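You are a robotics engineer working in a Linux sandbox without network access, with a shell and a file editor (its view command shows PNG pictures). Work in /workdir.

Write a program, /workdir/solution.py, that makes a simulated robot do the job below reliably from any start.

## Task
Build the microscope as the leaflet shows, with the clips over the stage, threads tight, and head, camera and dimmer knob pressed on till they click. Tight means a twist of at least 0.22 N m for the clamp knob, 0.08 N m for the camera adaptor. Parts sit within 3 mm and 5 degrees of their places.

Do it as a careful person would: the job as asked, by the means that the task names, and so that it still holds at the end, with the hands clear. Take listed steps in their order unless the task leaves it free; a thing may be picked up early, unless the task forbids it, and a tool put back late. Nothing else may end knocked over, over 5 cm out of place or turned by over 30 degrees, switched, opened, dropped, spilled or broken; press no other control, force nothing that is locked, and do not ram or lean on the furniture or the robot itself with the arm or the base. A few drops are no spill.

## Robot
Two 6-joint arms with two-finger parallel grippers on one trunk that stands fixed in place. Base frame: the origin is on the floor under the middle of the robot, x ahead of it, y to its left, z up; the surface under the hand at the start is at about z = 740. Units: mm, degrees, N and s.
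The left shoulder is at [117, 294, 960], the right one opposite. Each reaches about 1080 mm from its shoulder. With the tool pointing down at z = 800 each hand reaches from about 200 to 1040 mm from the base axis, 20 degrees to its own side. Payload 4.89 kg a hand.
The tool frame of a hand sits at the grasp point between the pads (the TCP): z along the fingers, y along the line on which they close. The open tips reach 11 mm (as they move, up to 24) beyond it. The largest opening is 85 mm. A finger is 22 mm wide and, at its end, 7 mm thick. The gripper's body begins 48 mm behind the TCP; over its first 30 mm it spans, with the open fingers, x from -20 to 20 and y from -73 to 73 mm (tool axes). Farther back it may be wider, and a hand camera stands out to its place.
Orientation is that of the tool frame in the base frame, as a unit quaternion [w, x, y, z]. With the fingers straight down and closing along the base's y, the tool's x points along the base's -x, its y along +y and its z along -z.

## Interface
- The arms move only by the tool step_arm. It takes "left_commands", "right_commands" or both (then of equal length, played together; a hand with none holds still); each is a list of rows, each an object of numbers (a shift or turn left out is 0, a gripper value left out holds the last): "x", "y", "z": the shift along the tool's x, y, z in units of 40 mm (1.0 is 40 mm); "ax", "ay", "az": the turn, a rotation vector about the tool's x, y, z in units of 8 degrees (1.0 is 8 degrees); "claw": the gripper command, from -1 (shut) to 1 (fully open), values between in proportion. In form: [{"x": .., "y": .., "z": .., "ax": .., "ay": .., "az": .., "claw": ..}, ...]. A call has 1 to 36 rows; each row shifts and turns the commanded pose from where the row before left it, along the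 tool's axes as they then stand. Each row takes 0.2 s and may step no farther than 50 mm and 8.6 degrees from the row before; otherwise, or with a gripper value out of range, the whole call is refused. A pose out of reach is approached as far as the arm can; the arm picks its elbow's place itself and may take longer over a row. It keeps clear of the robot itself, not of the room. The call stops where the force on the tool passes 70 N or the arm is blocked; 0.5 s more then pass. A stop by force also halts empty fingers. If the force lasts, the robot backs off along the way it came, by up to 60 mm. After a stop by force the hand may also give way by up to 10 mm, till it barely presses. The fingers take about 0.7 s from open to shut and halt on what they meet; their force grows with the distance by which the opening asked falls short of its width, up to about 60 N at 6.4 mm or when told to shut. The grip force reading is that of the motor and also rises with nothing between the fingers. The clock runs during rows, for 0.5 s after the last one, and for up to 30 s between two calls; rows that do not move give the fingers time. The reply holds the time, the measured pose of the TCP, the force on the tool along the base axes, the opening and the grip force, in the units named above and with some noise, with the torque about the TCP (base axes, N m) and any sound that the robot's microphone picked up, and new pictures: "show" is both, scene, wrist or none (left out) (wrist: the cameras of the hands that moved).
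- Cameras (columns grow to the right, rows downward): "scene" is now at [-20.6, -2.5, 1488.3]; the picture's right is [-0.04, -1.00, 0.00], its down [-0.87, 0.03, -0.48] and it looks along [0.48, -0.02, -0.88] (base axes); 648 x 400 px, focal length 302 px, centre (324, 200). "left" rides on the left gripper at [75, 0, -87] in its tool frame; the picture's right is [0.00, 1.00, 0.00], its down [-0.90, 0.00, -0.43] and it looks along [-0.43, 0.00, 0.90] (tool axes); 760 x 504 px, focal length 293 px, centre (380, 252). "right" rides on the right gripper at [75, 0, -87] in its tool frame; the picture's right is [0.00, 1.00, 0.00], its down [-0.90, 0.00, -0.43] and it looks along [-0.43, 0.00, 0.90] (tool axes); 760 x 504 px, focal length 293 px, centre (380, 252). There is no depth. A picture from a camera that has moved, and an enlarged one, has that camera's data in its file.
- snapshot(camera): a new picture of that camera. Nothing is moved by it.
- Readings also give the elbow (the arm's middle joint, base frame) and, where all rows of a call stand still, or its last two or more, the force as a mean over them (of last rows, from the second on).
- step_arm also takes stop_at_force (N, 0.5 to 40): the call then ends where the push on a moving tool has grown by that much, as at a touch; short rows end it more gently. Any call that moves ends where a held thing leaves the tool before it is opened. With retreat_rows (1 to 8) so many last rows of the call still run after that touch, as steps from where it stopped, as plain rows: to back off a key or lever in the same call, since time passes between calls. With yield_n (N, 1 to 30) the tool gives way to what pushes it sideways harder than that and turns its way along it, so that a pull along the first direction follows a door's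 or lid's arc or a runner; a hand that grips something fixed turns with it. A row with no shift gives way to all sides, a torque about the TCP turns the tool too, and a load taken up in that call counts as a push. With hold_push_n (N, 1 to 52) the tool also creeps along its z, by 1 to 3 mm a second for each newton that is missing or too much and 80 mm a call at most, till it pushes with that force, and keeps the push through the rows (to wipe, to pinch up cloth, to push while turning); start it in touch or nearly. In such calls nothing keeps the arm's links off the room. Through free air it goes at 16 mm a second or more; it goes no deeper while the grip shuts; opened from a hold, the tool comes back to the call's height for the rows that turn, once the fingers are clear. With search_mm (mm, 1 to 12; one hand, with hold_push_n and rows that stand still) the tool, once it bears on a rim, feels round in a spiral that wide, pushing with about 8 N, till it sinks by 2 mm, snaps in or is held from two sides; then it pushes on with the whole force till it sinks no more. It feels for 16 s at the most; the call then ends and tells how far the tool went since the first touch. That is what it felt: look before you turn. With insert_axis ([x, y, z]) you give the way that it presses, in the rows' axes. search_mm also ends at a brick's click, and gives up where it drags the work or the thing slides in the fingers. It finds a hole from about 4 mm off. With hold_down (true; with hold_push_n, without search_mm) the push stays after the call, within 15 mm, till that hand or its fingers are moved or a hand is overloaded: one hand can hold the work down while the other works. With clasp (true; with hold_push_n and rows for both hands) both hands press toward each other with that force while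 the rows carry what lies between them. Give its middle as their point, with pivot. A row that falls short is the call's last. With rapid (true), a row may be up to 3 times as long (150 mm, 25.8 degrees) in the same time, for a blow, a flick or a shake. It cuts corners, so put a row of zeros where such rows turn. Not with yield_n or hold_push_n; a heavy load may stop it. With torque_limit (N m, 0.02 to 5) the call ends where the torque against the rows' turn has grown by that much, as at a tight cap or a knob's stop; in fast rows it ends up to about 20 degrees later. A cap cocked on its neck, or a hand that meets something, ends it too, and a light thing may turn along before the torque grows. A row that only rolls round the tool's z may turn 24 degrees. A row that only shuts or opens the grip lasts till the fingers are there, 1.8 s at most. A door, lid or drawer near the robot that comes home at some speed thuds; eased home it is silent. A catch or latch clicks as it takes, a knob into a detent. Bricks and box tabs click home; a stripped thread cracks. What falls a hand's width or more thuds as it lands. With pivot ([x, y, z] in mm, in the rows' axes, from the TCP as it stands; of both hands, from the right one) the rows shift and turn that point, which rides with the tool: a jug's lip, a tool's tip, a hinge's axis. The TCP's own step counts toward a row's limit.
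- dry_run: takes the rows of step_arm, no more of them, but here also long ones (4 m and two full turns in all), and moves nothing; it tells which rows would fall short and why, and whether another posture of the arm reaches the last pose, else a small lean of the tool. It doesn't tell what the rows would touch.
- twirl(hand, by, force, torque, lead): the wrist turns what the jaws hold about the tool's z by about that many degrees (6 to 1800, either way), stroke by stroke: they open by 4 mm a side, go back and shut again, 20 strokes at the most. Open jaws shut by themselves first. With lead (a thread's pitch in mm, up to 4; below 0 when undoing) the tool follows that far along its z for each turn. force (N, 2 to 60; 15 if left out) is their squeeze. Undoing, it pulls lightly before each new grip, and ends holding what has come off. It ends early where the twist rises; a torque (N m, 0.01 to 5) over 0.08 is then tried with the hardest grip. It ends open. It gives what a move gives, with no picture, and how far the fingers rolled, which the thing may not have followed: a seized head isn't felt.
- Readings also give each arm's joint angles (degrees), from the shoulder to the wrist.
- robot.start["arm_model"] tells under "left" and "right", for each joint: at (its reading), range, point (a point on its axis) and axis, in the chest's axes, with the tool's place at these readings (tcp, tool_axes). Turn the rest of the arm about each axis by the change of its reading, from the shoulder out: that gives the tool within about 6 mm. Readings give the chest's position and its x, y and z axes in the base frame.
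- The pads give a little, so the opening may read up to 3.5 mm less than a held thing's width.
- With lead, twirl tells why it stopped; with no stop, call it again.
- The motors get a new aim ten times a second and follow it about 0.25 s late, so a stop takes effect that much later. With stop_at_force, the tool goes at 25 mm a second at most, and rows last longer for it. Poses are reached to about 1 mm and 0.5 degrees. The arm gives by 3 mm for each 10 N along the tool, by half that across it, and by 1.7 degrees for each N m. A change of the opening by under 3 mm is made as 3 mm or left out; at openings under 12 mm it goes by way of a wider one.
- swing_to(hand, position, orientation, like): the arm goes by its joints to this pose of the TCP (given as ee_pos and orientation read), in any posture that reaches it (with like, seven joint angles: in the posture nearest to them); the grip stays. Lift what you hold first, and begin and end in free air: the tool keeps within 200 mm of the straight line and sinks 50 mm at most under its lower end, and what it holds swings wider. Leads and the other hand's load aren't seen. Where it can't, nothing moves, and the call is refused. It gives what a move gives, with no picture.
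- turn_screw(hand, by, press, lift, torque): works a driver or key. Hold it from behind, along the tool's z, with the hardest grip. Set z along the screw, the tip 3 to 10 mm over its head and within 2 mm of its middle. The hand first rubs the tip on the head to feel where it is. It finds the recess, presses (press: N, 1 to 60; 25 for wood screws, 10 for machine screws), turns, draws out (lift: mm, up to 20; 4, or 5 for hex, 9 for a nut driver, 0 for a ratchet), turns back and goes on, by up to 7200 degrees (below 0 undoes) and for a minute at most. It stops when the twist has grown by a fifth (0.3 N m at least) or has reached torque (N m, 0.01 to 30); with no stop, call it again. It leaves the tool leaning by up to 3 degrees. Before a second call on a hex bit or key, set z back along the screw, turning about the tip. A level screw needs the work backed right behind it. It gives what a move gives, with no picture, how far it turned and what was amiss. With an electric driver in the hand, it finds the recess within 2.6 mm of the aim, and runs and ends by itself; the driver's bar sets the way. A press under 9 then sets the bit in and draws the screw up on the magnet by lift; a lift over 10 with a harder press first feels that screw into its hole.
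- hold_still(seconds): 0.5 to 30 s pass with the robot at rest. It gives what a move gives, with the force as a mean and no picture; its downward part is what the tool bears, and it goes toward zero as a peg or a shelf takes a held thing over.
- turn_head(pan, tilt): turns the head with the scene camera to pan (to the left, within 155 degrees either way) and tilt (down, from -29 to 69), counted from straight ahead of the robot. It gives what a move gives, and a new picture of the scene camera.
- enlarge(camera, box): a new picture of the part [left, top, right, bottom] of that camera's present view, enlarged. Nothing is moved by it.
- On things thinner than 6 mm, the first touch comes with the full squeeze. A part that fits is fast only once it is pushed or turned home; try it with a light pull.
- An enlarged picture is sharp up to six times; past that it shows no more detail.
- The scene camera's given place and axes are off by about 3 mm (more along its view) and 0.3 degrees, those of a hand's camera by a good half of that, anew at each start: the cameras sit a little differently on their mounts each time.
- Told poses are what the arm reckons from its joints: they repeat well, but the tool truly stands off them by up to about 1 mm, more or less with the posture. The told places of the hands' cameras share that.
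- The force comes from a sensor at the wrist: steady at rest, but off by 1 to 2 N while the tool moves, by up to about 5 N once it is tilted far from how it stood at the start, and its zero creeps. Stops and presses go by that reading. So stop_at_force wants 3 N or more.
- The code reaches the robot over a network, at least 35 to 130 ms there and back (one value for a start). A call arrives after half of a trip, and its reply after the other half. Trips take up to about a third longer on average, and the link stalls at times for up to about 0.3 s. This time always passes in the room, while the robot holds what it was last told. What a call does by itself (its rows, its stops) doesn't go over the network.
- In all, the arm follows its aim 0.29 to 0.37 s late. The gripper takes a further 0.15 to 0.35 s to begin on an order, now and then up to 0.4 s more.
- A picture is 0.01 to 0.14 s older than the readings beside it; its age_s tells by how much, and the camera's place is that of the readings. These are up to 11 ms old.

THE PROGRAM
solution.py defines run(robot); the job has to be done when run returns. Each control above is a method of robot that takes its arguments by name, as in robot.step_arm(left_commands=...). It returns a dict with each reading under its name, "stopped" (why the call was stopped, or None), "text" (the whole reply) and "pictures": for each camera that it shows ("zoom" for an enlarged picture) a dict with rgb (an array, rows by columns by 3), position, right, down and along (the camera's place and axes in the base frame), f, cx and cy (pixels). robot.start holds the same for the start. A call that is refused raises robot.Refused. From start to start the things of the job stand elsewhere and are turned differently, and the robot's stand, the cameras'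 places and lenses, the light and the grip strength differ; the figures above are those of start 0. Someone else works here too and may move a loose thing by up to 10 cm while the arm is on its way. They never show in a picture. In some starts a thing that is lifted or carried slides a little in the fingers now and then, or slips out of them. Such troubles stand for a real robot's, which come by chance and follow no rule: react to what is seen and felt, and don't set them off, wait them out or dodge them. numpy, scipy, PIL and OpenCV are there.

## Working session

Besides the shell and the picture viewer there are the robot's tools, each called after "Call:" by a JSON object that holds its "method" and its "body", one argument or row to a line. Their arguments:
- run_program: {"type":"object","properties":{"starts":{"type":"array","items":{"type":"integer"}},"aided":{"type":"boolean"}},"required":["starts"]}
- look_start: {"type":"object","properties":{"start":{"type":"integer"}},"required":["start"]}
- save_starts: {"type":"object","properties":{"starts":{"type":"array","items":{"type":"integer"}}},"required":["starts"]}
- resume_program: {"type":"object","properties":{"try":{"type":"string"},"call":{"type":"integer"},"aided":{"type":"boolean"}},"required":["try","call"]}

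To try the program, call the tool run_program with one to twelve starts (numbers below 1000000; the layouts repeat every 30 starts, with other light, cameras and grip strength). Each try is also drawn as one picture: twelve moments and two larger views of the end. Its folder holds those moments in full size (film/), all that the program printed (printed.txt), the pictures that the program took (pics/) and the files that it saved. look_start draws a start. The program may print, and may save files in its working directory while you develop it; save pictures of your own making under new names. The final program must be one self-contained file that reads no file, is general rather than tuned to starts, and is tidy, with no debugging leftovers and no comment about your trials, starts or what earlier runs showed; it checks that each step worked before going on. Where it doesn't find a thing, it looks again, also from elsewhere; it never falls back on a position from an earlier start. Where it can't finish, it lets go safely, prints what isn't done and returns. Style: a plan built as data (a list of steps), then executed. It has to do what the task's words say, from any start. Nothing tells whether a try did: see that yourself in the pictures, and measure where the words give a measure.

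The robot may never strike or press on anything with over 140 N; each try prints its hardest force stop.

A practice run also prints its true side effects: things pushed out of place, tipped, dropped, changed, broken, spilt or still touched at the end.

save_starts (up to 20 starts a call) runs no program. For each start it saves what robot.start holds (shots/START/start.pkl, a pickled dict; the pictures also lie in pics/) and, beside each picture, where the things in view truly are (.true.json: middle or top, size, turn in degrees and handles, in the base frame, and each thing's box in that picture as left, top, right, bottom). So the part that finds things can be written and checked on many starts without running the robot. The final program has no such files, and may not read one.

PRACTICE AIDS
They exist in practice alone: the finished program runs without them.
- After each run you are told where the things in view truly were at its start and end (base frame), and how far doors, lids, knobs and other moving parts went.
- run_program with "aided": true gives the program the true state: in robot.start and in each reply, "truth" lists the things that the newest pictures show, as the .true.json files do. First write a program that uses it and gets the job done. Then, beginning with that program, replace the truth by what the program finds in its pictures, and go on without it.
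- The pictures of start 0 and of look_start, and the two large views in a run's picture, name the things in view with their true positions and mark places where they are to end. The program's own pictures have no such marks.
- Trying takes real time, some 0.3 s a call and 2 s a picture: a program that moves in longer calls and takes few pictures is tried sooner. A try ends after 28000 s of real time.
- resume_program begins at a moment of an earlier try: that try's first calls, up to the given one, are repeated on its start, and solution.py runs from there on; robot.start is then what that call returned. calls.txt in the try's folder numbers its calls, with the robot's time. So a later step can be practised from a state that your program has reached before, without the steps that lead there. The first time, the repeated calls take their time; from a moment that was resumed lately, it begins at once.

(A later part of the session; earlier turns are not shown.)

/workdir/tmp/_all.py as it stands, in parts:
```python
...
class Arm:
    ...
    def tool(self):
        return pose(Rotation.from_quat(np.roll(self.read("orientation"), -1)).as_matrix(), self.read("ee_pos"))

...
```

Call:
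{"method": "run_program", "body": {
  "starts": [0,3,13,19],
  "aided": true
}}

```text
start 0: the program ran to its end; ended at 409 s after 184 calls; force stops 0; side effects: none; picture: runs/010_start0/film.png
truly, at the start (base frame, mm): stage plate middle [235.0, 138.0, 756.0], turned -40.0 degrees; stage clip middle [275.0, 337.0, 752.0], turned -12.0 degrees; stage clip middle [433.0, 148.0, 756.0], turned -145.0 degrees; long spacer middle [256.0, 37.0, 770.0], turned 83.0 degrees; short spacer middle [363.0, 282.0, 758.0], turned 93.0 degrees; ring light middle [467.0, 230.0, 764.0], turned -90.0 degrees; focus arm middle [468.0, 303.0, 768.0], turned -90.0 degrees; column washer middle [215.0, 233.0, 752.0], turned -160.0 degrees; zoom body middle [335.0, 184.0, 787.0], turned -157.0 degrees; eye tube middle [253.0, -288.0, 769.0], turned 129.0 degrees; eyepiece middle [355.0, -93.0, 768.0], turned 174.0 degrees; eye cup middle [434.0, -231.0, 759.0], turned 93.0 degrees; eye tube middle [595.0, -197.0, 769.0], turned -166.0 degrees; eyepiece middle [285.0, -202.0, 768.0], turned -143.0 degrees; eye cup middle [535.0, -272.0, 759.0], turned 157.0 degrees; dimmer knob middle [600.0, -149.0, 757.0], turned 22.0 degrees
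truly, at the end (base frame, mm): stage plate middle [395.0, 25.0, 774.0], turned -43.0 degrees; stage clip middle [413.0, 60.0, 776.0], turned 157.0 degrees; stage clip middle [705.0, -200.0, 756.0], turned -145.0 degrees; long spacer middle [256.0, 37.0, 770.0], turned 83.0 degrees; short spacer middle [363.0, 282.0, 758.0], turned 93.0 degrees; ring light middle [467.0, 230.0, 764.0], turned -90.0 degrees; focus arm middle [468.0, 303.0, 768.0], turned -90.0 degrees; column washer middle [215.0, 233.0, 752.0], turned -160.0 degrees; zoom body middle [335.0, 184.0, 787.0], turned -157.0 degrees; eye tube middle [253.0, -288.0, 769.0], turned 129.0 degrees; eyepiece middle [355.0, -93.0, 768.0], turned 174.0 degrees; eye cup middle [434.0, -231.0, 759.0], turned 93.0 degrees; eye tube middle [595.0, -197.0, 769.0], turned -166.0 degrees; eyepiece middle [285.0, -202.0, 768.0], turned -143.0 degrees; eye cup middle [535.0, -272.0, 759.0], turned 157.0 degrees; dimmer knob middle [340.0, -25.0, 780.0], turned 17.0 degrees
ther.park()
    ~~~~~~~~~~~~~~^^
  File "solution.py", line 1554, in park
    self.travel(self.parking)
    ~~~~~~~~~~~^^^^^^^^^^^^^^
  File "solution.py", line 1550, in travel
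    raise Trouble(f"the {self.side} hand was held up on its way")
<run_path>.Trouble: the left hand was held up on its way

start 3: the program ran to its end; ended at 219 s after 110 calls; force stops 1, the hardest at 71 N; side effects: none; picture: runs/010_start3/film.png
truly, at the start (base frame, mm): stage plate middle [379.0, 60.0, 756.0], turned 166.0 degrees; stage clip middle [380.0, 264.0, 746.0], turned 40.0 degrees; stage clip middle [498.0, 191.0, 756.0], turned -179.0 degrees; long spacer middle [389.0, -19.0, 770.0], turned -119.0 degrees; short spacer middle [628.0, 41.0, 758.0], turned -72.0 degrees; ring light middle [616.0, 130.0, 764.0], turned -90.0 degrees; focus arm middle [630.0, 244.0, 768.0], turned 47.0 degrees; column washer middle [506.0, 98.0, 754.0], turned -143.0 degrees; zoom body middle [403.0, -112.0, 787.0], turned 61.0 degrees; eye tube middle [725.0, -315.0, 769.0], turned 6.0 degrees; eyepiece middle [625.0, -327.0, 768.0], turned 9.0 degrees; eye cup middle [362.0, -355.0, 756.0], turned 161.0 degrees; eye tube middle [394.0, -280.0, 769.0], turned 160.0 degrees; eyepiece middle [460.0, -437.0, 753.0], turned 15.0 degrees; eye cup middle [486.0, -216.0, 759.0], turned 149.0 degrees; dimmer knob middle [556.0, -255.0, 757.0], turned 98.0 degrees
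truly, at the end (base frame, mm): stage plate middle [545.0, -75.0, 774.0], turned 169.0 degrees; stage clip middle [380.0, 264.0, 746.0], turned 40.0 degrees; stage clip middle [524.0, 206.0, 756.0], turned -174.0 degrees; long spacer middle [389.0, -19.0, 770.0], turned -119.0 degrees; short spacer middle [628.0, 41.0, 758.0], turned -72.0 degrees; ring light middle [617.0, 130.0, 764.0], turned -90.0 degrees; focus arm middle [630.0, 244.0, 768.0], turned 47.0 degrees; column washer middle [506.0, 98.0, 754.0], turned -143.0 degrees; zoom body middle [403.0, -112.0, 787.0], turned 61.0 degrees; eye tube middle [725.0, -315.0, 769.0], turned 6.0 degrees; eyepiece middle [625.0, -327.0, 768.0], turned 9.0 degrees; eye cup middle [362.0, -355.0, 756.0], turned 161.0 degrees; eye tube middle [394.0, -280.0, 769.0], turned 160.0 degrees; eyepiece middle [460.0, -437.0, 753.0], turned 15.0 degrees; eye cup middle [486.0, -216.0, 759.0], turned 149.0 degrees; dimmer knob middle [490.0, -126.0, 780.0], turned 94.0 degrees
                           ~~~^^^^^^^^^^^
  File "solution.py", line 2331, in do
    self.take(part, move)
    ~~~~~~~~~^^^^^^^^^^^^
  File "solution.py", line 2202, in take
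    raise Trouble(f"the {shape.name} is no longer where it was")
<run_path>.Trouble: the stage clip is no longer where it was

start 13: the program ran to its end; ended at 284 s after 134 calls; force stops 1, the hardest at 152 N; side effects: ms clip1 is still touched; picture: runs/010_start13/film.png
truly, at the start (base frame, mm): stage plate middle [380.0, 160.0, 756.0], turned -90.0 degrees; stage clip middle [381.0, 343.0, 753.0], turned -95.0 degrees; stage clip middle [465.0, 262.0, 756.0], turned -10.0 degrees; long spacer middle [460.0, 150.0, 770.0], turned -90.0 degrees; short spacer middle [535.0, 150.0, 758.0], turned -90.0 degrees; ring light middle [566.0, 230.0, 764.0], turned -90.0 degrees; focus arm middle [567.0, 303.0, 768.0], turned -90.0 degrees; column washer middle [461.0, 203.0, 754.0], turned 167.0 degrees; zoom body middle [445.0, -121.0, 787.0], turned -90.0 degrees; eye tube middle [367.0, -89.0, 769.0], turned -113.0 degrees; eyepiece middle [720.0, -134.0, 768.0], turned -76.0 degrees; eye cup middle [577.0, -232.0, 759.0], turned -121.0 degrees; eye tube middle [480.0, -255.0, 771.0], turned -90.0 degrees; eyepiece middle [638.0, -269.0, 768.0], turned -36.0 degrees; eye cup middle [360.0, -230.0, 759.0], turned -90.0 degrees; dimmer knob middle [310.0, -243.0, 752.0], turned -155.0 degrees
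truly, at the end (base frame, mm): stage plate middle [495.0, 25.0, 774.0], turned -87.0 degrees; stage clip middle [370.0, 144.0, 777.0], turned 138.0 degrees; long spacer middle [460.0, 150.0, 770.0], turned -90.0 degrees; short spacer middle [535.0, 150.0, 758.0], turned -90.0 degrees; ring light middle [567.0, 230.0, 764.0], turned -90.0 degrees; focus arm middle [568.0, 303.0, 768.0], turned -90.0 degrees; column washer middle [461.0, 203.0, 754.0], turned 167.0 degrees; zoom body middle [445.0, -120.0, 787.0], turned -90.0 degrees; eye tube middle [367.0, -89.0, 769.0], turned -114.0 degrees; eyepiece middle [720.0, -134.0, 768.0], turned -76.0 degrees; eye cup middle [577.0, -232.0, 759.0], turned -121.0 degrees; eye tube middle [480.0, -255.0, 771.0], turned -90.0 degrees; eyepiece middle [638.0, -269.0, 768.0], turned -37.0 degrees; eye cup middle [360.0, -230.0, 759.0], turned -90.0 degrees; dimmer knob middle [439.0, -30.0, 784.0], turned 0.0 degrees; clamp knob middle [371.0, 48.0, 760.0], turned 149.0 degrees
~~~~~^^^^^^
  File "solution.py", line 2266, in put_down
    self.see_load(arm, view)
    ~~~~~~~~~~~~~^^^^^^^^^^^
  File "solution.py", line 2236, in see_load
    raise Dropped(f"the {shape.name} is no longer in the {arm.side} hand")
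<run_path>.Dropped: the stage clip is no longer in the left hand

start 19: the program ran to its end; ended at 182 s after 82 calls; force stops 0; side effects: none; picture: runs/010_start19/film.png
truly, at the start (base frame, mm): stage plate middle [358.0, 174.0, 756.0], turned 64.0 degrees; stage clip middle [308.0, 328.0, 756.0], turned -167.0 degrees; stage clip middle [280.0, 59.0, 753.0], turned -43.0 degrees; long spacer middle [403.0, 308.0, 770.0], turned 95.0 degrees; short spacer middle [283.0, 250.0, 758.0], turned -31.0 degrees; ring light middle [490.0, 162.0, 764.0], turned -90.0 degrees; focus arm middle [528.0, 323.0, 768.0], turned 81.0 degrees; column washer middle [401.0, 254.0, 754.0], turned -161.0 degrees; zoom body middle [395.0, -121.0, 787.0], turned -90.0 degrees; eye tube middle [470.0, -149.0, 769.0], turned -19.0 degrees; eyepiece middle [296.0, -266.0, 768.0], turned -71.0 degrees; eye cup middle [263.0, -216.0, 756.0], turned -92.0 degrees; eye tube middle [636.0, -270.0, 769.0], turned -152.0 degrees; eyepiece middle [397.0, -374.0, 753.0], turned -47.0 degrees; eye cup middle [476.0, -93.0, 759.0], turned 62.0 degrees; dimmer knob middle [336.0, -102.0, 757.0], turned -132.0 degrees
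truly, at the end (base frame, mm): stage plate middle [358.0, 174.0, 756.0], turned 64.0 degrees; stage clip middle [308.0, 328.0, 756.0], turned -167.0 degrees; stage clip middle [280.0, 59.0, 753.0], turned -43.0 degrees; long spacer middle [403.0, 308.0, 770.0], turned 95.0 degrees; short spacer middle [283.0, 250.0, 758.0], turned -31.0 degrees; ring light middle [490.0, 162.0, 764.0], turned -90.0 degrees; focus arm middle [528.0, 323.0, 768.0], turned 81.0 degrees; column washer middle [401.0, 254.0, 754.0], turned -161.0 degrees; zoom body middle [395.0, -121.0, 787.0], turned -90.0 degrees; eyepiece middle [296.0, -266.0, 768.0], turned -71.0 degrees; eye cup middle [263.0, -216.0, 756.0], turned -92.0 degrees; eye tube middle [636.0, -270.0, 769.0], turned -152.0 degrees; eyepiece middle [397.0, -374.0, 753.0], turned -47.0 degrees; eye cup middle [476.0, -93.0, 759.0], turned 62.0 degrees; dimmer knob middle [328.0, -175.0, 757.0], turned -142.0 degrees; clamp knob middle [304.0, -8.0, 760.0], turned 152.0 degrees
^^^^^^^^^^
  File "solution.py", line 2331, in do
    self.take(part, move)
    ~~~~~~~~~^^^^^^^^^^^^
  File "solution.py", line 2213, in take
    raise Trouble(f"the fingers did not close on the {shape.name} as expected")
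<run_path>.Trouble: the fingers did not close on the dimmer knob as expected
```

```bash
cd /workdir; cut -c1-330 runs/010_start0/log.txt | head -70; head -30 runs/010_start0/texts.txt | cut -c1-200 | head -24
```

```text
 stock 20 of 20 t 151 [('camera adaptor', 613, -256, 762, 89), ('column washer', 214, 232, 749, 32), ('stage clip', 433, 147, 752, 81), ('stage clip', 274, 336, 749, 91)] ['scrap tray', 'head rack', 'tube rack', 'eyepiece rack', 'clip rack']
== 0 dimmer knob call 71 t 151 real 154
 168s inspect True [ 599.7 -148.4  757.8] 0.20 [1]
 168s move right w 20 open 34.00 cost 5.90 slants [0. 0.] tip [0.  0.  4.5] cam -89 to [340. -25. 771.] 0
 174s hover 0.56 0.91 [-0.18 -0.33 -0.4 ] (0.55 0.10) [2]
 180s grip 19.50 20 59.1 [ 0.1 -0.8  0.1]
 185s load [0.53, 0.42, 0.54, 0.32] 0.47 [-0.85  0.88  0.63] [ 0.19  0.85 -0.  ]
 185s parent 0.38 174 [-0.03  0.7  -0.26] [-0.02  0.    0.04]
 185s over [3]
   # 86 {'stop_at_force': 6} | stopped in row 6 (right hand): the force on the tool changed by as much as was asked; the commanded pose now lies on the row's line, as far along as the tool got | right joints allow a turn about the tool's z of: [220.0, -120.0] / stopped in row 6 (right hand): the force on the tool changed by as m
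 188s touch 7.85 [ 0.5  0.  -0.5]
   # 87 {'hold_push_n': 50} | None | right joints allow a turn about the tool's z of: [220.0, -120.0] / heard: snap
 191s pushed -3.65 [-9.8 -6.  51.2]
 195s parent 0.45 66 [-0.31  1.11  0.04] [-0.02  0.02 -0.04]
 195s check 0.65 [0.   0.14 0.61] [-0.16 -0.05 -0.26] [4]
== 1 stage plate call 90 t 195 real 210
 207s inspect True [234.2 137.5 755.3] 0.40 [5]
 207s move right w 56 open 70.00 cost 9.02 slants [0. 0.] tip [0. 0. 4.] cam -36 to [395.  25. 768.] 0
 220s hover 0.46 0.57 [ 0.08  1.45 -0.18] (1.46 0.42) [6]
 226s grip 55.50 56 57.8 [-0.6 -0.7 -0.4]
 231s load [0.59, 0.57, 0.33, 0.17] 0.69 [-0.49  0.51  0.12] [-0.03  0.38  0.03]
 231s parent 0.65 54 [-0.29 -0.    0.03] [-0.01  0.    0.  ]
 231s over [7]
 234s touch 0.08 [ 0.1 -1.   4. ]
   # 107 {'hold_push_n': 12} | None | right joints allow a turn about the tool's z of: [280.0, -70.0]
 236s pushed 0.08 [-2.6 -3.5 10.8]
 240s parent 0.64 46 [0.24 0.98 0.05] [ 0.01 -0.01 -0.  ]
 240s check 0.59 [-0.42 -0.5  -0.2 ] [-0.46 -0.41  0.01] [8]
== 2 left stage clip call 110 t 240 real 261
 252s inspect True [433.2 148.  755.2] 88.40 [9]
 252s move right w 14.40 open 20.40 cost 9.07 slants [2. 1.] tip [ 0.3 -3.  36.3] cam 125 to [ 681. -194.  755.] 89
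 266s hover 0.27 0.36 [-0.44  1.12 -0.73] (1.40 0.51) [10]
 271s grip 14.10 14.40 39.4 [ 0.6 -0.1 -0.4]
 279s load [0.34, 0.23, 0.23, 0.19] 0.34 [-0.33 -0.44  0.56] [-0.07  0.47 -0.47]
 279s over [11]
 296s inspect True [275.3 336.6 751.6] 91.50 [12]
 296s move right w 14.40 open 28.40 cost 15.57 slants [28. 33.] tip [ 0.  0. 40.] cam 99 to [249. -99. 759.] 90
 313s hover 0.22 0.00 [-1.22  0.7   0.56] (1.51 0.53) [13]
 318s grip 14.10 14.40 59.8 [ 0.5 -0.2 -0.2]
 328s load [0.32, 0.26, 0.31, 0.31] 0.14 [ 0.51 -0.81  1.04] [-0.36 -1.55  0.05]
 328s over [14]
 338s inspect True [ 270.8 -110.8  755. ] 91.10 [15]
 338s move left w 14.40 open 28.40 cost 19.20 slants [46. 45.] tip [-0.1  1.5 26.3] cam 84 to [419.  75. 757.] 0
 348s hover 0.33 0.28 [-1.11 -0.32 -0.39] (1.22 0.37) [16]
 353s grip 14.10 14.40 40.1 [-2.3 -1.3  5.3]
 361s load [0.37, 0.36, 0.34, 0.33] 0.20 [ 0.65  0.02 -1.04] [-0.16 -0.36  0.96]
 361s parent 0.48 151 [ 0.09 -1.09  0.17] [0.02 0.05 0.03]
 361s over [17]
   # 161 {'stop_at_force': 6} | stopped in row 9 (left hand): the force on the tool changed by as much as was asked; the commanded pose now lies on the row's line, as far along as the tool got | left joints allow a turn about the tool's z of: [80.0, -260.0] / stopped in row 9 (left hand): the force on the tool changed by as much
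 365s touch 1.02 [-0.4  1.3  0.6]
   # 162 {'hold_push_n': 12} | None | left joints allow a turn about the tool's z of: [80.0, -260.0]
 367s pushed 0.85 [-2.9  4.8 12.4]
 376s inspect True [435.8  72.2 776.2] 6.90 [18]
 376s move left w 14.40 open 28.40 cost 5.56 slants [7. 0.] tip [ 0.   0.  24.3] cam -97 to [419.  75. 757.] 0
 379s hover 0.24 0.10 [-0.01 -0.04 -0.27] (0.28 0.37) [19]
 385s grip 14.10 14.40 59.5 [-0.1 -3.8  2.2]
 396s load [0.32, 0.37, 0.36, 0.34] 0.04 [1.11 0.11 1.71] [ 0.01 -0.12 -0.63]
 396s parent 0.60 112 [ 0.27 -0.84 -0.03] [0.02 0.01 0.  ]
 396s over [20]
 400s touch -0.09 [3.3 0.1 3. ]
   # 180 {'hold_push_n': 12} | None | left joints allow a turn about the tool's z of: [280.0, -60.0]
 402s pushed -0.39 [ 1.4  1.6 11.4]
 406s parent 0.86 25 [ 0.   -0.53 -0.05] [-0.01  0.   -0.01]
 406s check 0.34 [0.05 0.02 0.26] [-0.11  0.22  3.13] [21]
== 3 right stage clip call 183 t 406 real 458
Traceback (most recent call last):
  File "solution.py", line 2440, in run
    try: _run(r)
         ~~~~^^^
  File "solution.py", line 2362, in run
#1 step_arm {}
t: 1.3
left_ee_pos: [527.7, 483.4, 1150.0]
left_orientation: [0.001, 0.0, 1.0, 0.0]
left_force: [0.7, -0.4, 0.1]
left_moment: [0.06, 0.09, 0.0]
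left_opening: 85.2
left_gripper_force: 0.0
left_joint angles: [-24.2, -5.3, 0.0, 94.1, 88.8, 90.0, -24.2]
left_elbow: [27.1, 397.1, 1383.0]
right_ee_pos: [556.4, -70.7, 1027.2]
right_orientation: [0.002, -0.001, 1.0, -0.001]
right_force: [-0.2, 0.2, -0.1]
right_moment: [-0.04, -0.03, 0.0]
right_opening: 85.2
right_gripper_force: 0.0
right_joint angles: [22.4, 15.4, 0.0, 89.5, 105.0, 90.1, 22.3]
right_elbow: [161.1, -370.9, 1370.1]
left joints allow a turn about the tool's z of: [150.0, -200.0]
chest position: [-0.0, 0.1, 960.1]
chest axes: [[1.0, 0.0, 0.0], [0.0, 1.0, 0.0], [0.0, 0.0, 1.0]]
head pan, tilt: [-2.2, 61.1]
#2 step_arm {}
t: 2.9
```

```bash
cd /workdir && cat > dev/lg.sh <<'E'
#!/bin/bash
# dev/lg.sh RUN [from [to]]
sed -E 's/stopped in row ([0-9]+) \([a-z]+ hand\): the force on the tool changed by as much as was asked[^|]*\|.*(heard: .*)?/touch@\1/; s/(left|right) joints allow a turn about the tool.s z of: \[[^]]*\]( \/ )?//; s/  +/ /g' runs/$1/log.txt | grep -v '^ *\(File\|~\|\^\|Traceback\|self\.\|try\|job\.\|raise\)' | cut -c1-${W:-260} | sed -n "${2:-1},${3:-\$}p"
E
chmod +x dev/lg.sh; dev/lg.sh 010_start13; dev/lg.sh 010_start3 | tail -22; dev/lg.sh 010_start19; grep -n "stopped\|short\|fell" runs/010_start0/texts.txt | tail -3 | cut -c1-400
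```

```text
 stock 20 of 20 t 115 [('camera adaptor', 512, -147, 763, 90), ('dimmer knob', 307, -243, 750, 34), ('stage clip', 465, 260, 755, 90), ('stage clip', 384, 341, 762, 159)] ['scrap tray', 'eyepiece rack', 'head rack', 'clip rack', 'tube rack']
== 0 dimmer knob call 67 t 115 real 129
 150s inspect True [ 308.5 -243.7 751.6] 36.20 [1]
 150s move left w 20 open 34.00 cost 13.38 slants [ 6. 30.] tip [-4.9 -7.6 7.2] cam 177 to [ 804. -202. 749.] 0
 162s hover 0.55 0.53 [ 0.98 0.32 -0.41] (1.11 0.12) [2]
 168s grip 19.60 20 49.6 [-0.5 0. 0.5]
 176s load [0.52, 0.52, 0.52, 0.5] 0.71 [-0.65 -0.51 0.16] [ 0.09 1.19 -0.22]
 176s over [3]
 # 82 {'stop_at_force': 4} | touch@3
 198s inspect True [ 801.8 -203.6 757.7] 0.40 [4]
 198s move right w 20 open 34.00 cost 5.45 slants [0. 0.] tip [0. 0. 3.5] cam -107 to [440. -26. 771.] 0
 201s hover 0.62 0.94 [ 0.16 0.3 -0.07] (0.35 0.03) [5]
 207s grip 19.90 20 50.0 [ 0.1 -0.2 -0.2]
 213s load [0.25, 0.33, 0.28, 0.28] 0.48 [-3.29 0.34 5.73] [ 0.14 5.59 -0.05]
 213s parent 0.40 132 [-0.5 0.36 -0.03] [ 0.11 0.02 -0.07]
 213s over [6]
 # 99 {'stop_at_force': 6} | touch@7
 216s touch 4.46 [ 0.6 -0.1 -0.1]
 # 100 {'hold_push_n': 50} | stopped in row 7 (right hand): the force on the tool passed its limit at 152 N (the readings are from after the stop); the commanded pose is now the measured one | stops so far: 1, the hardest at 152 N / stopped in row 7 (right han
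 218s pushed -5.12 [-0.8 -0.6 3.3]
 223s parent 0.43 130 [-0.61 0.2 0. ] [-0.02 -0.01 -0.05]
 223s check 0.31 [-0.06 -0.14 -4.71] [ 0.07 0.01 -0.07] [7]
== 1 stage plate call 103 t 223 real 243
 234s inspect True [380.2 159.3 755.9] 0.70 [8]
 234s move left w 56 open 70.00 cost 8.16 slants [1. 0.] tip [0. 0. 4.] cam 129 to [495. 24. 768.] 0
 239s hover 0.56 0.74 [ 0.21 -0.22 -0.21] (0.37 0.10) [9]
 244s grip 55.30 56 48.5 [-0.4 0. 1.3]
 248s load [0.56, 0.4, 0.22, 0.36] 0.60 [-0.15 -0.34 0.43] [ 0.02 -0.05 0.01]
 248s parent 0.56 54 [-0.03 0.08 0.07] [0. 0.01 0. ]
 248s over [10]
 251s touch -0.79 [ 2.3 -0.1 3.2]
 # 119 {'hold_push_n': 12} | None | stops so far: 1, the hardest at 152 N
 253s pushed -0.79 [-0.2 0.7 11.2]
 257s parent 0.62 49 [ 0.09 0.16 -0.05] [-0.01 -0. -0. ]
 257s check 0.57 [ 0.1 0.14 -0.44] [0.27 0.24 0.1 ] [11]
== 2 left stage clip call 122 t 257 real 290
 262s inspect True [465.7 261.4 755.5] 90.30 [12]
 262s move left w 1.20 open 15.20 cost 12.38 slants [12. 11.] tip [37. -0.7 23.7] cam -40 to [369. 169. 756.] 90
 271s hover 0.46 0.34 [-0.29 -0.49 -0.09] (0.58 0.18) [13]
 276s grip 1.10 1.20 42.2 [-0.8 0. 0.7]
 284s load [0.0, 0.04, 0.04, 0.01] 0.00 [ 0.2 -0.22 0.14] [-0.01 0.17 0.19]
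 _log(f'== {i} {step.name} call {_N[0]} t {self.state["t"]:.0f} real {time.time()-_T0:.0f}');return _do(self,step)
<run_path>.Dropped: the stage clip is no longer in the left hand

end real 321
 171s check 0.57 [ 0.04 -0.01 0.47] [ 0.07 -0.04 0.02] [4]
== 1 stage plate call 85 t 171 real 173
 181s inspect True [379. 60.6 755.9] 0.30 [5]
 181s move left w 56 open 70.00 cost 8.43 slants [0. 0.] tip [0. 0. 4.] cam 151 to [546. -74. 768.] 0
 187s hover 0.59 0.73 [-0.02 0.08 -0.12] (0.15 0.13) [6]
 193s grip 55.60 56 28.0 [ 0.4 -0.6 0.6]
 197s load [0.59, 0.38, 0.23, 0.58] 0.52 [-0.67 0.42 0.62] [-0.03 0.11 0.01]
 197s parent 0.47 42 [-1.51 -1.35 0.02] [-0. -0. -0.]
 197s over [7]
 200s touch -0.06 [ 0.6 -1. 2.4]
 # 101 {'hold_push_n': 12} | None | stops so far: 1, the hardest at 71 N
 201s pushed 0.04 [-1.5 -1.6 8.2]
 205s parent 0.58 49 [-1.03 -0.49 -0.08] [ 0. -0.01 -0. ]
 205s check 0.63 [-0.21 -0.3 -0.12] [0.16 0.32 0.06] [8]
== 2 left stage clip call 104 t 205 real 215
 210s inspect True [497.4 191.9 755.2] 90.60 [9]
 210s move left w 14.40 open 28.40 cost 18.30 slants [46. 45.] tip [-0.1 1.5 26.3] cam -96 to [570. -24. 757.] 0
 219s hover 0.06 0.00 [ 0.06 -0.12 -0.56] (0.58 0.45) [10]
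 _log(f'== {i} {step.name} call {_N[0]} t {self.state["t"]:.0f} real {time.time()-_T0:.0f}');return _do(self,step)
<run_path>.Trouble: the stage clip is no longer where it was

end real 228
 stock 20 of 20 t 154 [('camera adaptor', 642, -192, 762, 90), ('eye cup', 262, -214, 756, 31), ('eyepiece', 396, -371, 752, 89), ('stage clip', 306, 329, 757, 92), ('stage clip', 281, 61, 763, 158)] ['scrap tray', 'head rack', 'tube rack', 'eyepiece rack', 'c
== 0 dimmer knob call 71 t 154 real 161
 172s inspect True [335.2 -99.9 757.8] 0.20 [1]
 172s move right w 20 open 34.00 cost 5.71 slants [0. 0.] tip [0. 0. 3.5] cam 172 to [389. -24. 771.] 0
 176s hover 0.57 0.87 [ 0.17 0.05 -0.04] (0.18 0.06) [2]
 180s grip 11.90 20 0.1 [0. 0.1 1.2]
 _log(f'== {i} {step.name} call {_N[0]} t {self.state["t"]:.0f} real {time.time()-_T0:.0f}');return _do(self,step)
<run_path>.Trouble: the fingers did not close on the dimmer knob as expected

end real 183
1037:stopped in row 6 (right hand): the force on the tool changed by as much as was asked; the commanded pose now lies on the row's line, as far along as the tool got
2313:stopped in row 9 (left hand): the force on the tool changed by as much as was asked; the commanded pose now lies on the row's line, as far along as the tool got
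```

```bash
cd /workdir && cat > dev/v.py <<'E'
# dev/v.py RUN n n n ... -> tmp/a.png
import sys,glob,cv2,numpy as np,os
ims=[];run=None
for a in sys.argv[1:]:
    if '_start' in a: run=a
    else: ims+=[cv2.imread(f) for f in sorted(glob.glob(f'/workdir/runs/{run}/n{int(a):03d}_*.jpg'))]
w=int(os.environ.get('W',506));cols=int(os.environ.get('C',3))
ims=[cv2.resize(i,(w,w*504//760),interpolation=cv2.INTER_AREA) for i in ims]
while len(ims)%cols: ims.append(ims[0]*0)
cv2.imwrite('/workdir/tmp/a.png',np.vstack([np.hstack(ims[i:i+cols]) for i in range(0,len(ims),cols)]))
E
cat > dev/tx.sh <<'E'
#!/bin/bash
# dev/tx.sh RUN side from to
awk -v a=$3 -v b=$4 '/^#[0-9]+ /{n=substr($1,2)+0} n>=a&&n<=b' runs/$1/texts.txt | grep -v "^chest\|^head pan\|_elbow\|joints allow\|^$([ $2 = left ] && echo right || echo left)_\|joint angles" | cut -c1-420 | tr '\n' ' ' | sed -E "s/ #/\n#/g; s/$2_//g"; echo
E
chmod +x dev/tx.sh; dev/tx.sh 010_start13 right 96 101; dev/tx.sh 010_start3 right 80 83;  dev/tx.sh 010_start0 right 85 88; tail -22 runs/010_start0/texts.txt | grep -v "^right\|chest"; python dev/v.py 010_start13 5 6 7 13 010_start0 3 4 17 20 21
```

```text
#96 step_arm {} t: 213.0 ee_pos: [438.9, -25.4, 830.8] orientation: [0.003, -0.598, 0.802, 0.001] force: [0.2, -0.4, -0.2] moment: [0.06, 0.04, -0.02] opening: 19.9 gripper_force: 50.2
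#98 step_arm {} t: 214.5 ee_pos: [438.3, -31.0, 819.1] orientation: [0.044, -0.594, 0.803, 0.033] force: [-0.1, -0.2, -0.1] moment: [0.04, 0.01, -0.01] opening: 19.9 gripper_force: 49.7
#99 step_arm {'stop_at_force': 6} t: 216.5 ee_pos: [437.2, -31.1, 808.5] orientation: [0.044, -0.594, 0.803, 0.033] force: [0.6, -0.1, -0.1] moment: [0.04, 0.07, 0.0] opening: 19.9 gripper_force: 50.1 stopped in row 7 (right hand): the force on the tool changed by as much as was asked; the commanded pose now lies on the row's line, as far along as the tool got
#100 step_arm {'hold_push_n': 50} t: 218.5 ee_pos: [437.3, -32.8, 799.0] orientation: [0.036, -0.595, 0.802, 0.032] force: [-0.8, -0.6, 3.3] mean force: [-4.75, -4.8, 25.6] moment: [0.02, -0.12, -0.07] opening: 19.6 gripper_force: 49.6 stops so far: 1, the hardest at 152 N stopped in row 7 (right hand): the force on the tool passed its limit at 152 N (the readings are from after the stop); the commanded pose is now the measured one
#101 step_arm {} t: 221.4 ee_pos: [439.1, -31.1, 797.3] orientation: [0.042, -0.594, 0.803, 0.033] force: [-0.4, -0.3, -0.1] mean force: [-0.19, -0.36, 0.21] moment: [0.05, -0.05, -0.02] opening: 26.4 gripper_force: 0.1 stops so far: 1, the hardest at 152 N 
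#80 step_arm {} t: 163.5 ee_pos: [491.5, -122.7, 813.9] orientation: [0.003, -0.464, 0.886, 0.002] force: [0.0, -0.3, 1.1] moment: [0.03, 0.01, 0.02] opening: 20.0 gripper_force: 36.5
#81 step_arm {'stop_at_force': 6} t: 165.8 ee_pos: [491.5, -123.2, 800.5] orientation: [0.005, -0.468, 0.884, 0.006] force: [0.1, 0.3, 1.5] moment: [-0.04, 0.02, 0.0] opening: 20.0 gripper_force: 36.7 stopped in row 7 (right hand): the force on the tool changed by as much as was asked; the commanded pose now lies on the row's line, as far along as the tool got
#82 step_arm {'hold_push_n': 50} t: 167.2 ee_pos: [491.3, -122.9, 796.5] orientation: [0.004, -0.467, 0.884, 0.004] force: [-2.7, -3.1, 5.0] mean force: [-4.97, -1.37, 21.51] moment: [-0.04, 0.12, 0.0] opening: 19.6 gripper_force: 36.9 heard: snap stops so far: 1, the hardest at 71 N stopped in row 5 (right hand): the force on the tool passed its limit at 71 N (the readings are from after the stop); the commanded pose is now the measured one
#83 step_arm {} t: 169.3 ee_pos: [491.4, -122.9, 796.5] orientation: [0.004, -0.466, 0.885, 0.004] force: [0.1, 0.2, 0.5] mean force: [0.04, -0.2, 0.47] moment: [-0.03, 0.01, 0.0] opening: 25.6 gripper_force: 0.1 stops so far: 1, the hardest at 71 N 
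#85 step_arm {} t: 186.8 ee_pos: [340.3, -25.6, 815.1] orientation: [0.002, 0.717, -0.697, -0.007] force: [0.3, -0.8, -0.1] moment: [0.12, 0.03, 0.01] opening: 19.5 gripper_force: 59.5
#86 step_arm {'stop_at_force': 6} t: 188.5 ee_pos: [340.9, -24.8, 808.1] orientation: [-0.001, 0.714, -0.7, -0.003] force: [0.5, 0.0, -0.5] moment: [0.0, 0.06, 0.0] opening: 19.5 gripper_force: 59.2 stopped in row 6 (right hand): the force on the tool changed by as much as was asked; the commanded pose now lies on the row's line, as far along as the tool got
#87 step_arm {'hold_push_n': 50} t: 191.2 ee_pos: [340.4, -24.2, 796.6] orientation: [-0.003, 0.715, -0.7, -0.002] force: [-9.8, -6.0, 51.2] mean force: [-6.85, -5.0, 34.56] moment: [-0.22, 0.2, 0.01] opening: 19.5 gripper_force: 59.3 heard: snap
#88 step_arm {} t: 193.8 ee_pos: [340.4, -24.2, 796.6] orientation: [-0.002, 0.714, -0.7, -0.001] force: [0.1, -0.9, -0.3] mean force: [0.11, -0.56, -0.05] moment: [0.12, 0.01, 0.0] opening: 26.4 gripper_force: 0.0 
#184 step_arm {}
t: 409.1
left_ee_pos: [342.7, 399.0, 1151.6]
left_orientation: [-0.002, 0.001, 1.0, 0.004]
left_force: [-0.1, 0.3, -0.2]
left_moment: [-0.02, -0.02, 0.0]
left_opening: 20.4
left_gripper_force: 0.1
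left_joint angles: [-23.6, -33.3, 0.0, 111.8, 78.5, 90.4, -23.7]
left_elbow: [-151.2, 320.0, 1315.1]
left joints allow a turn about the tool's z of: [150.0, -190.0]
head pan, tilt: [2.2, 59.0]
```

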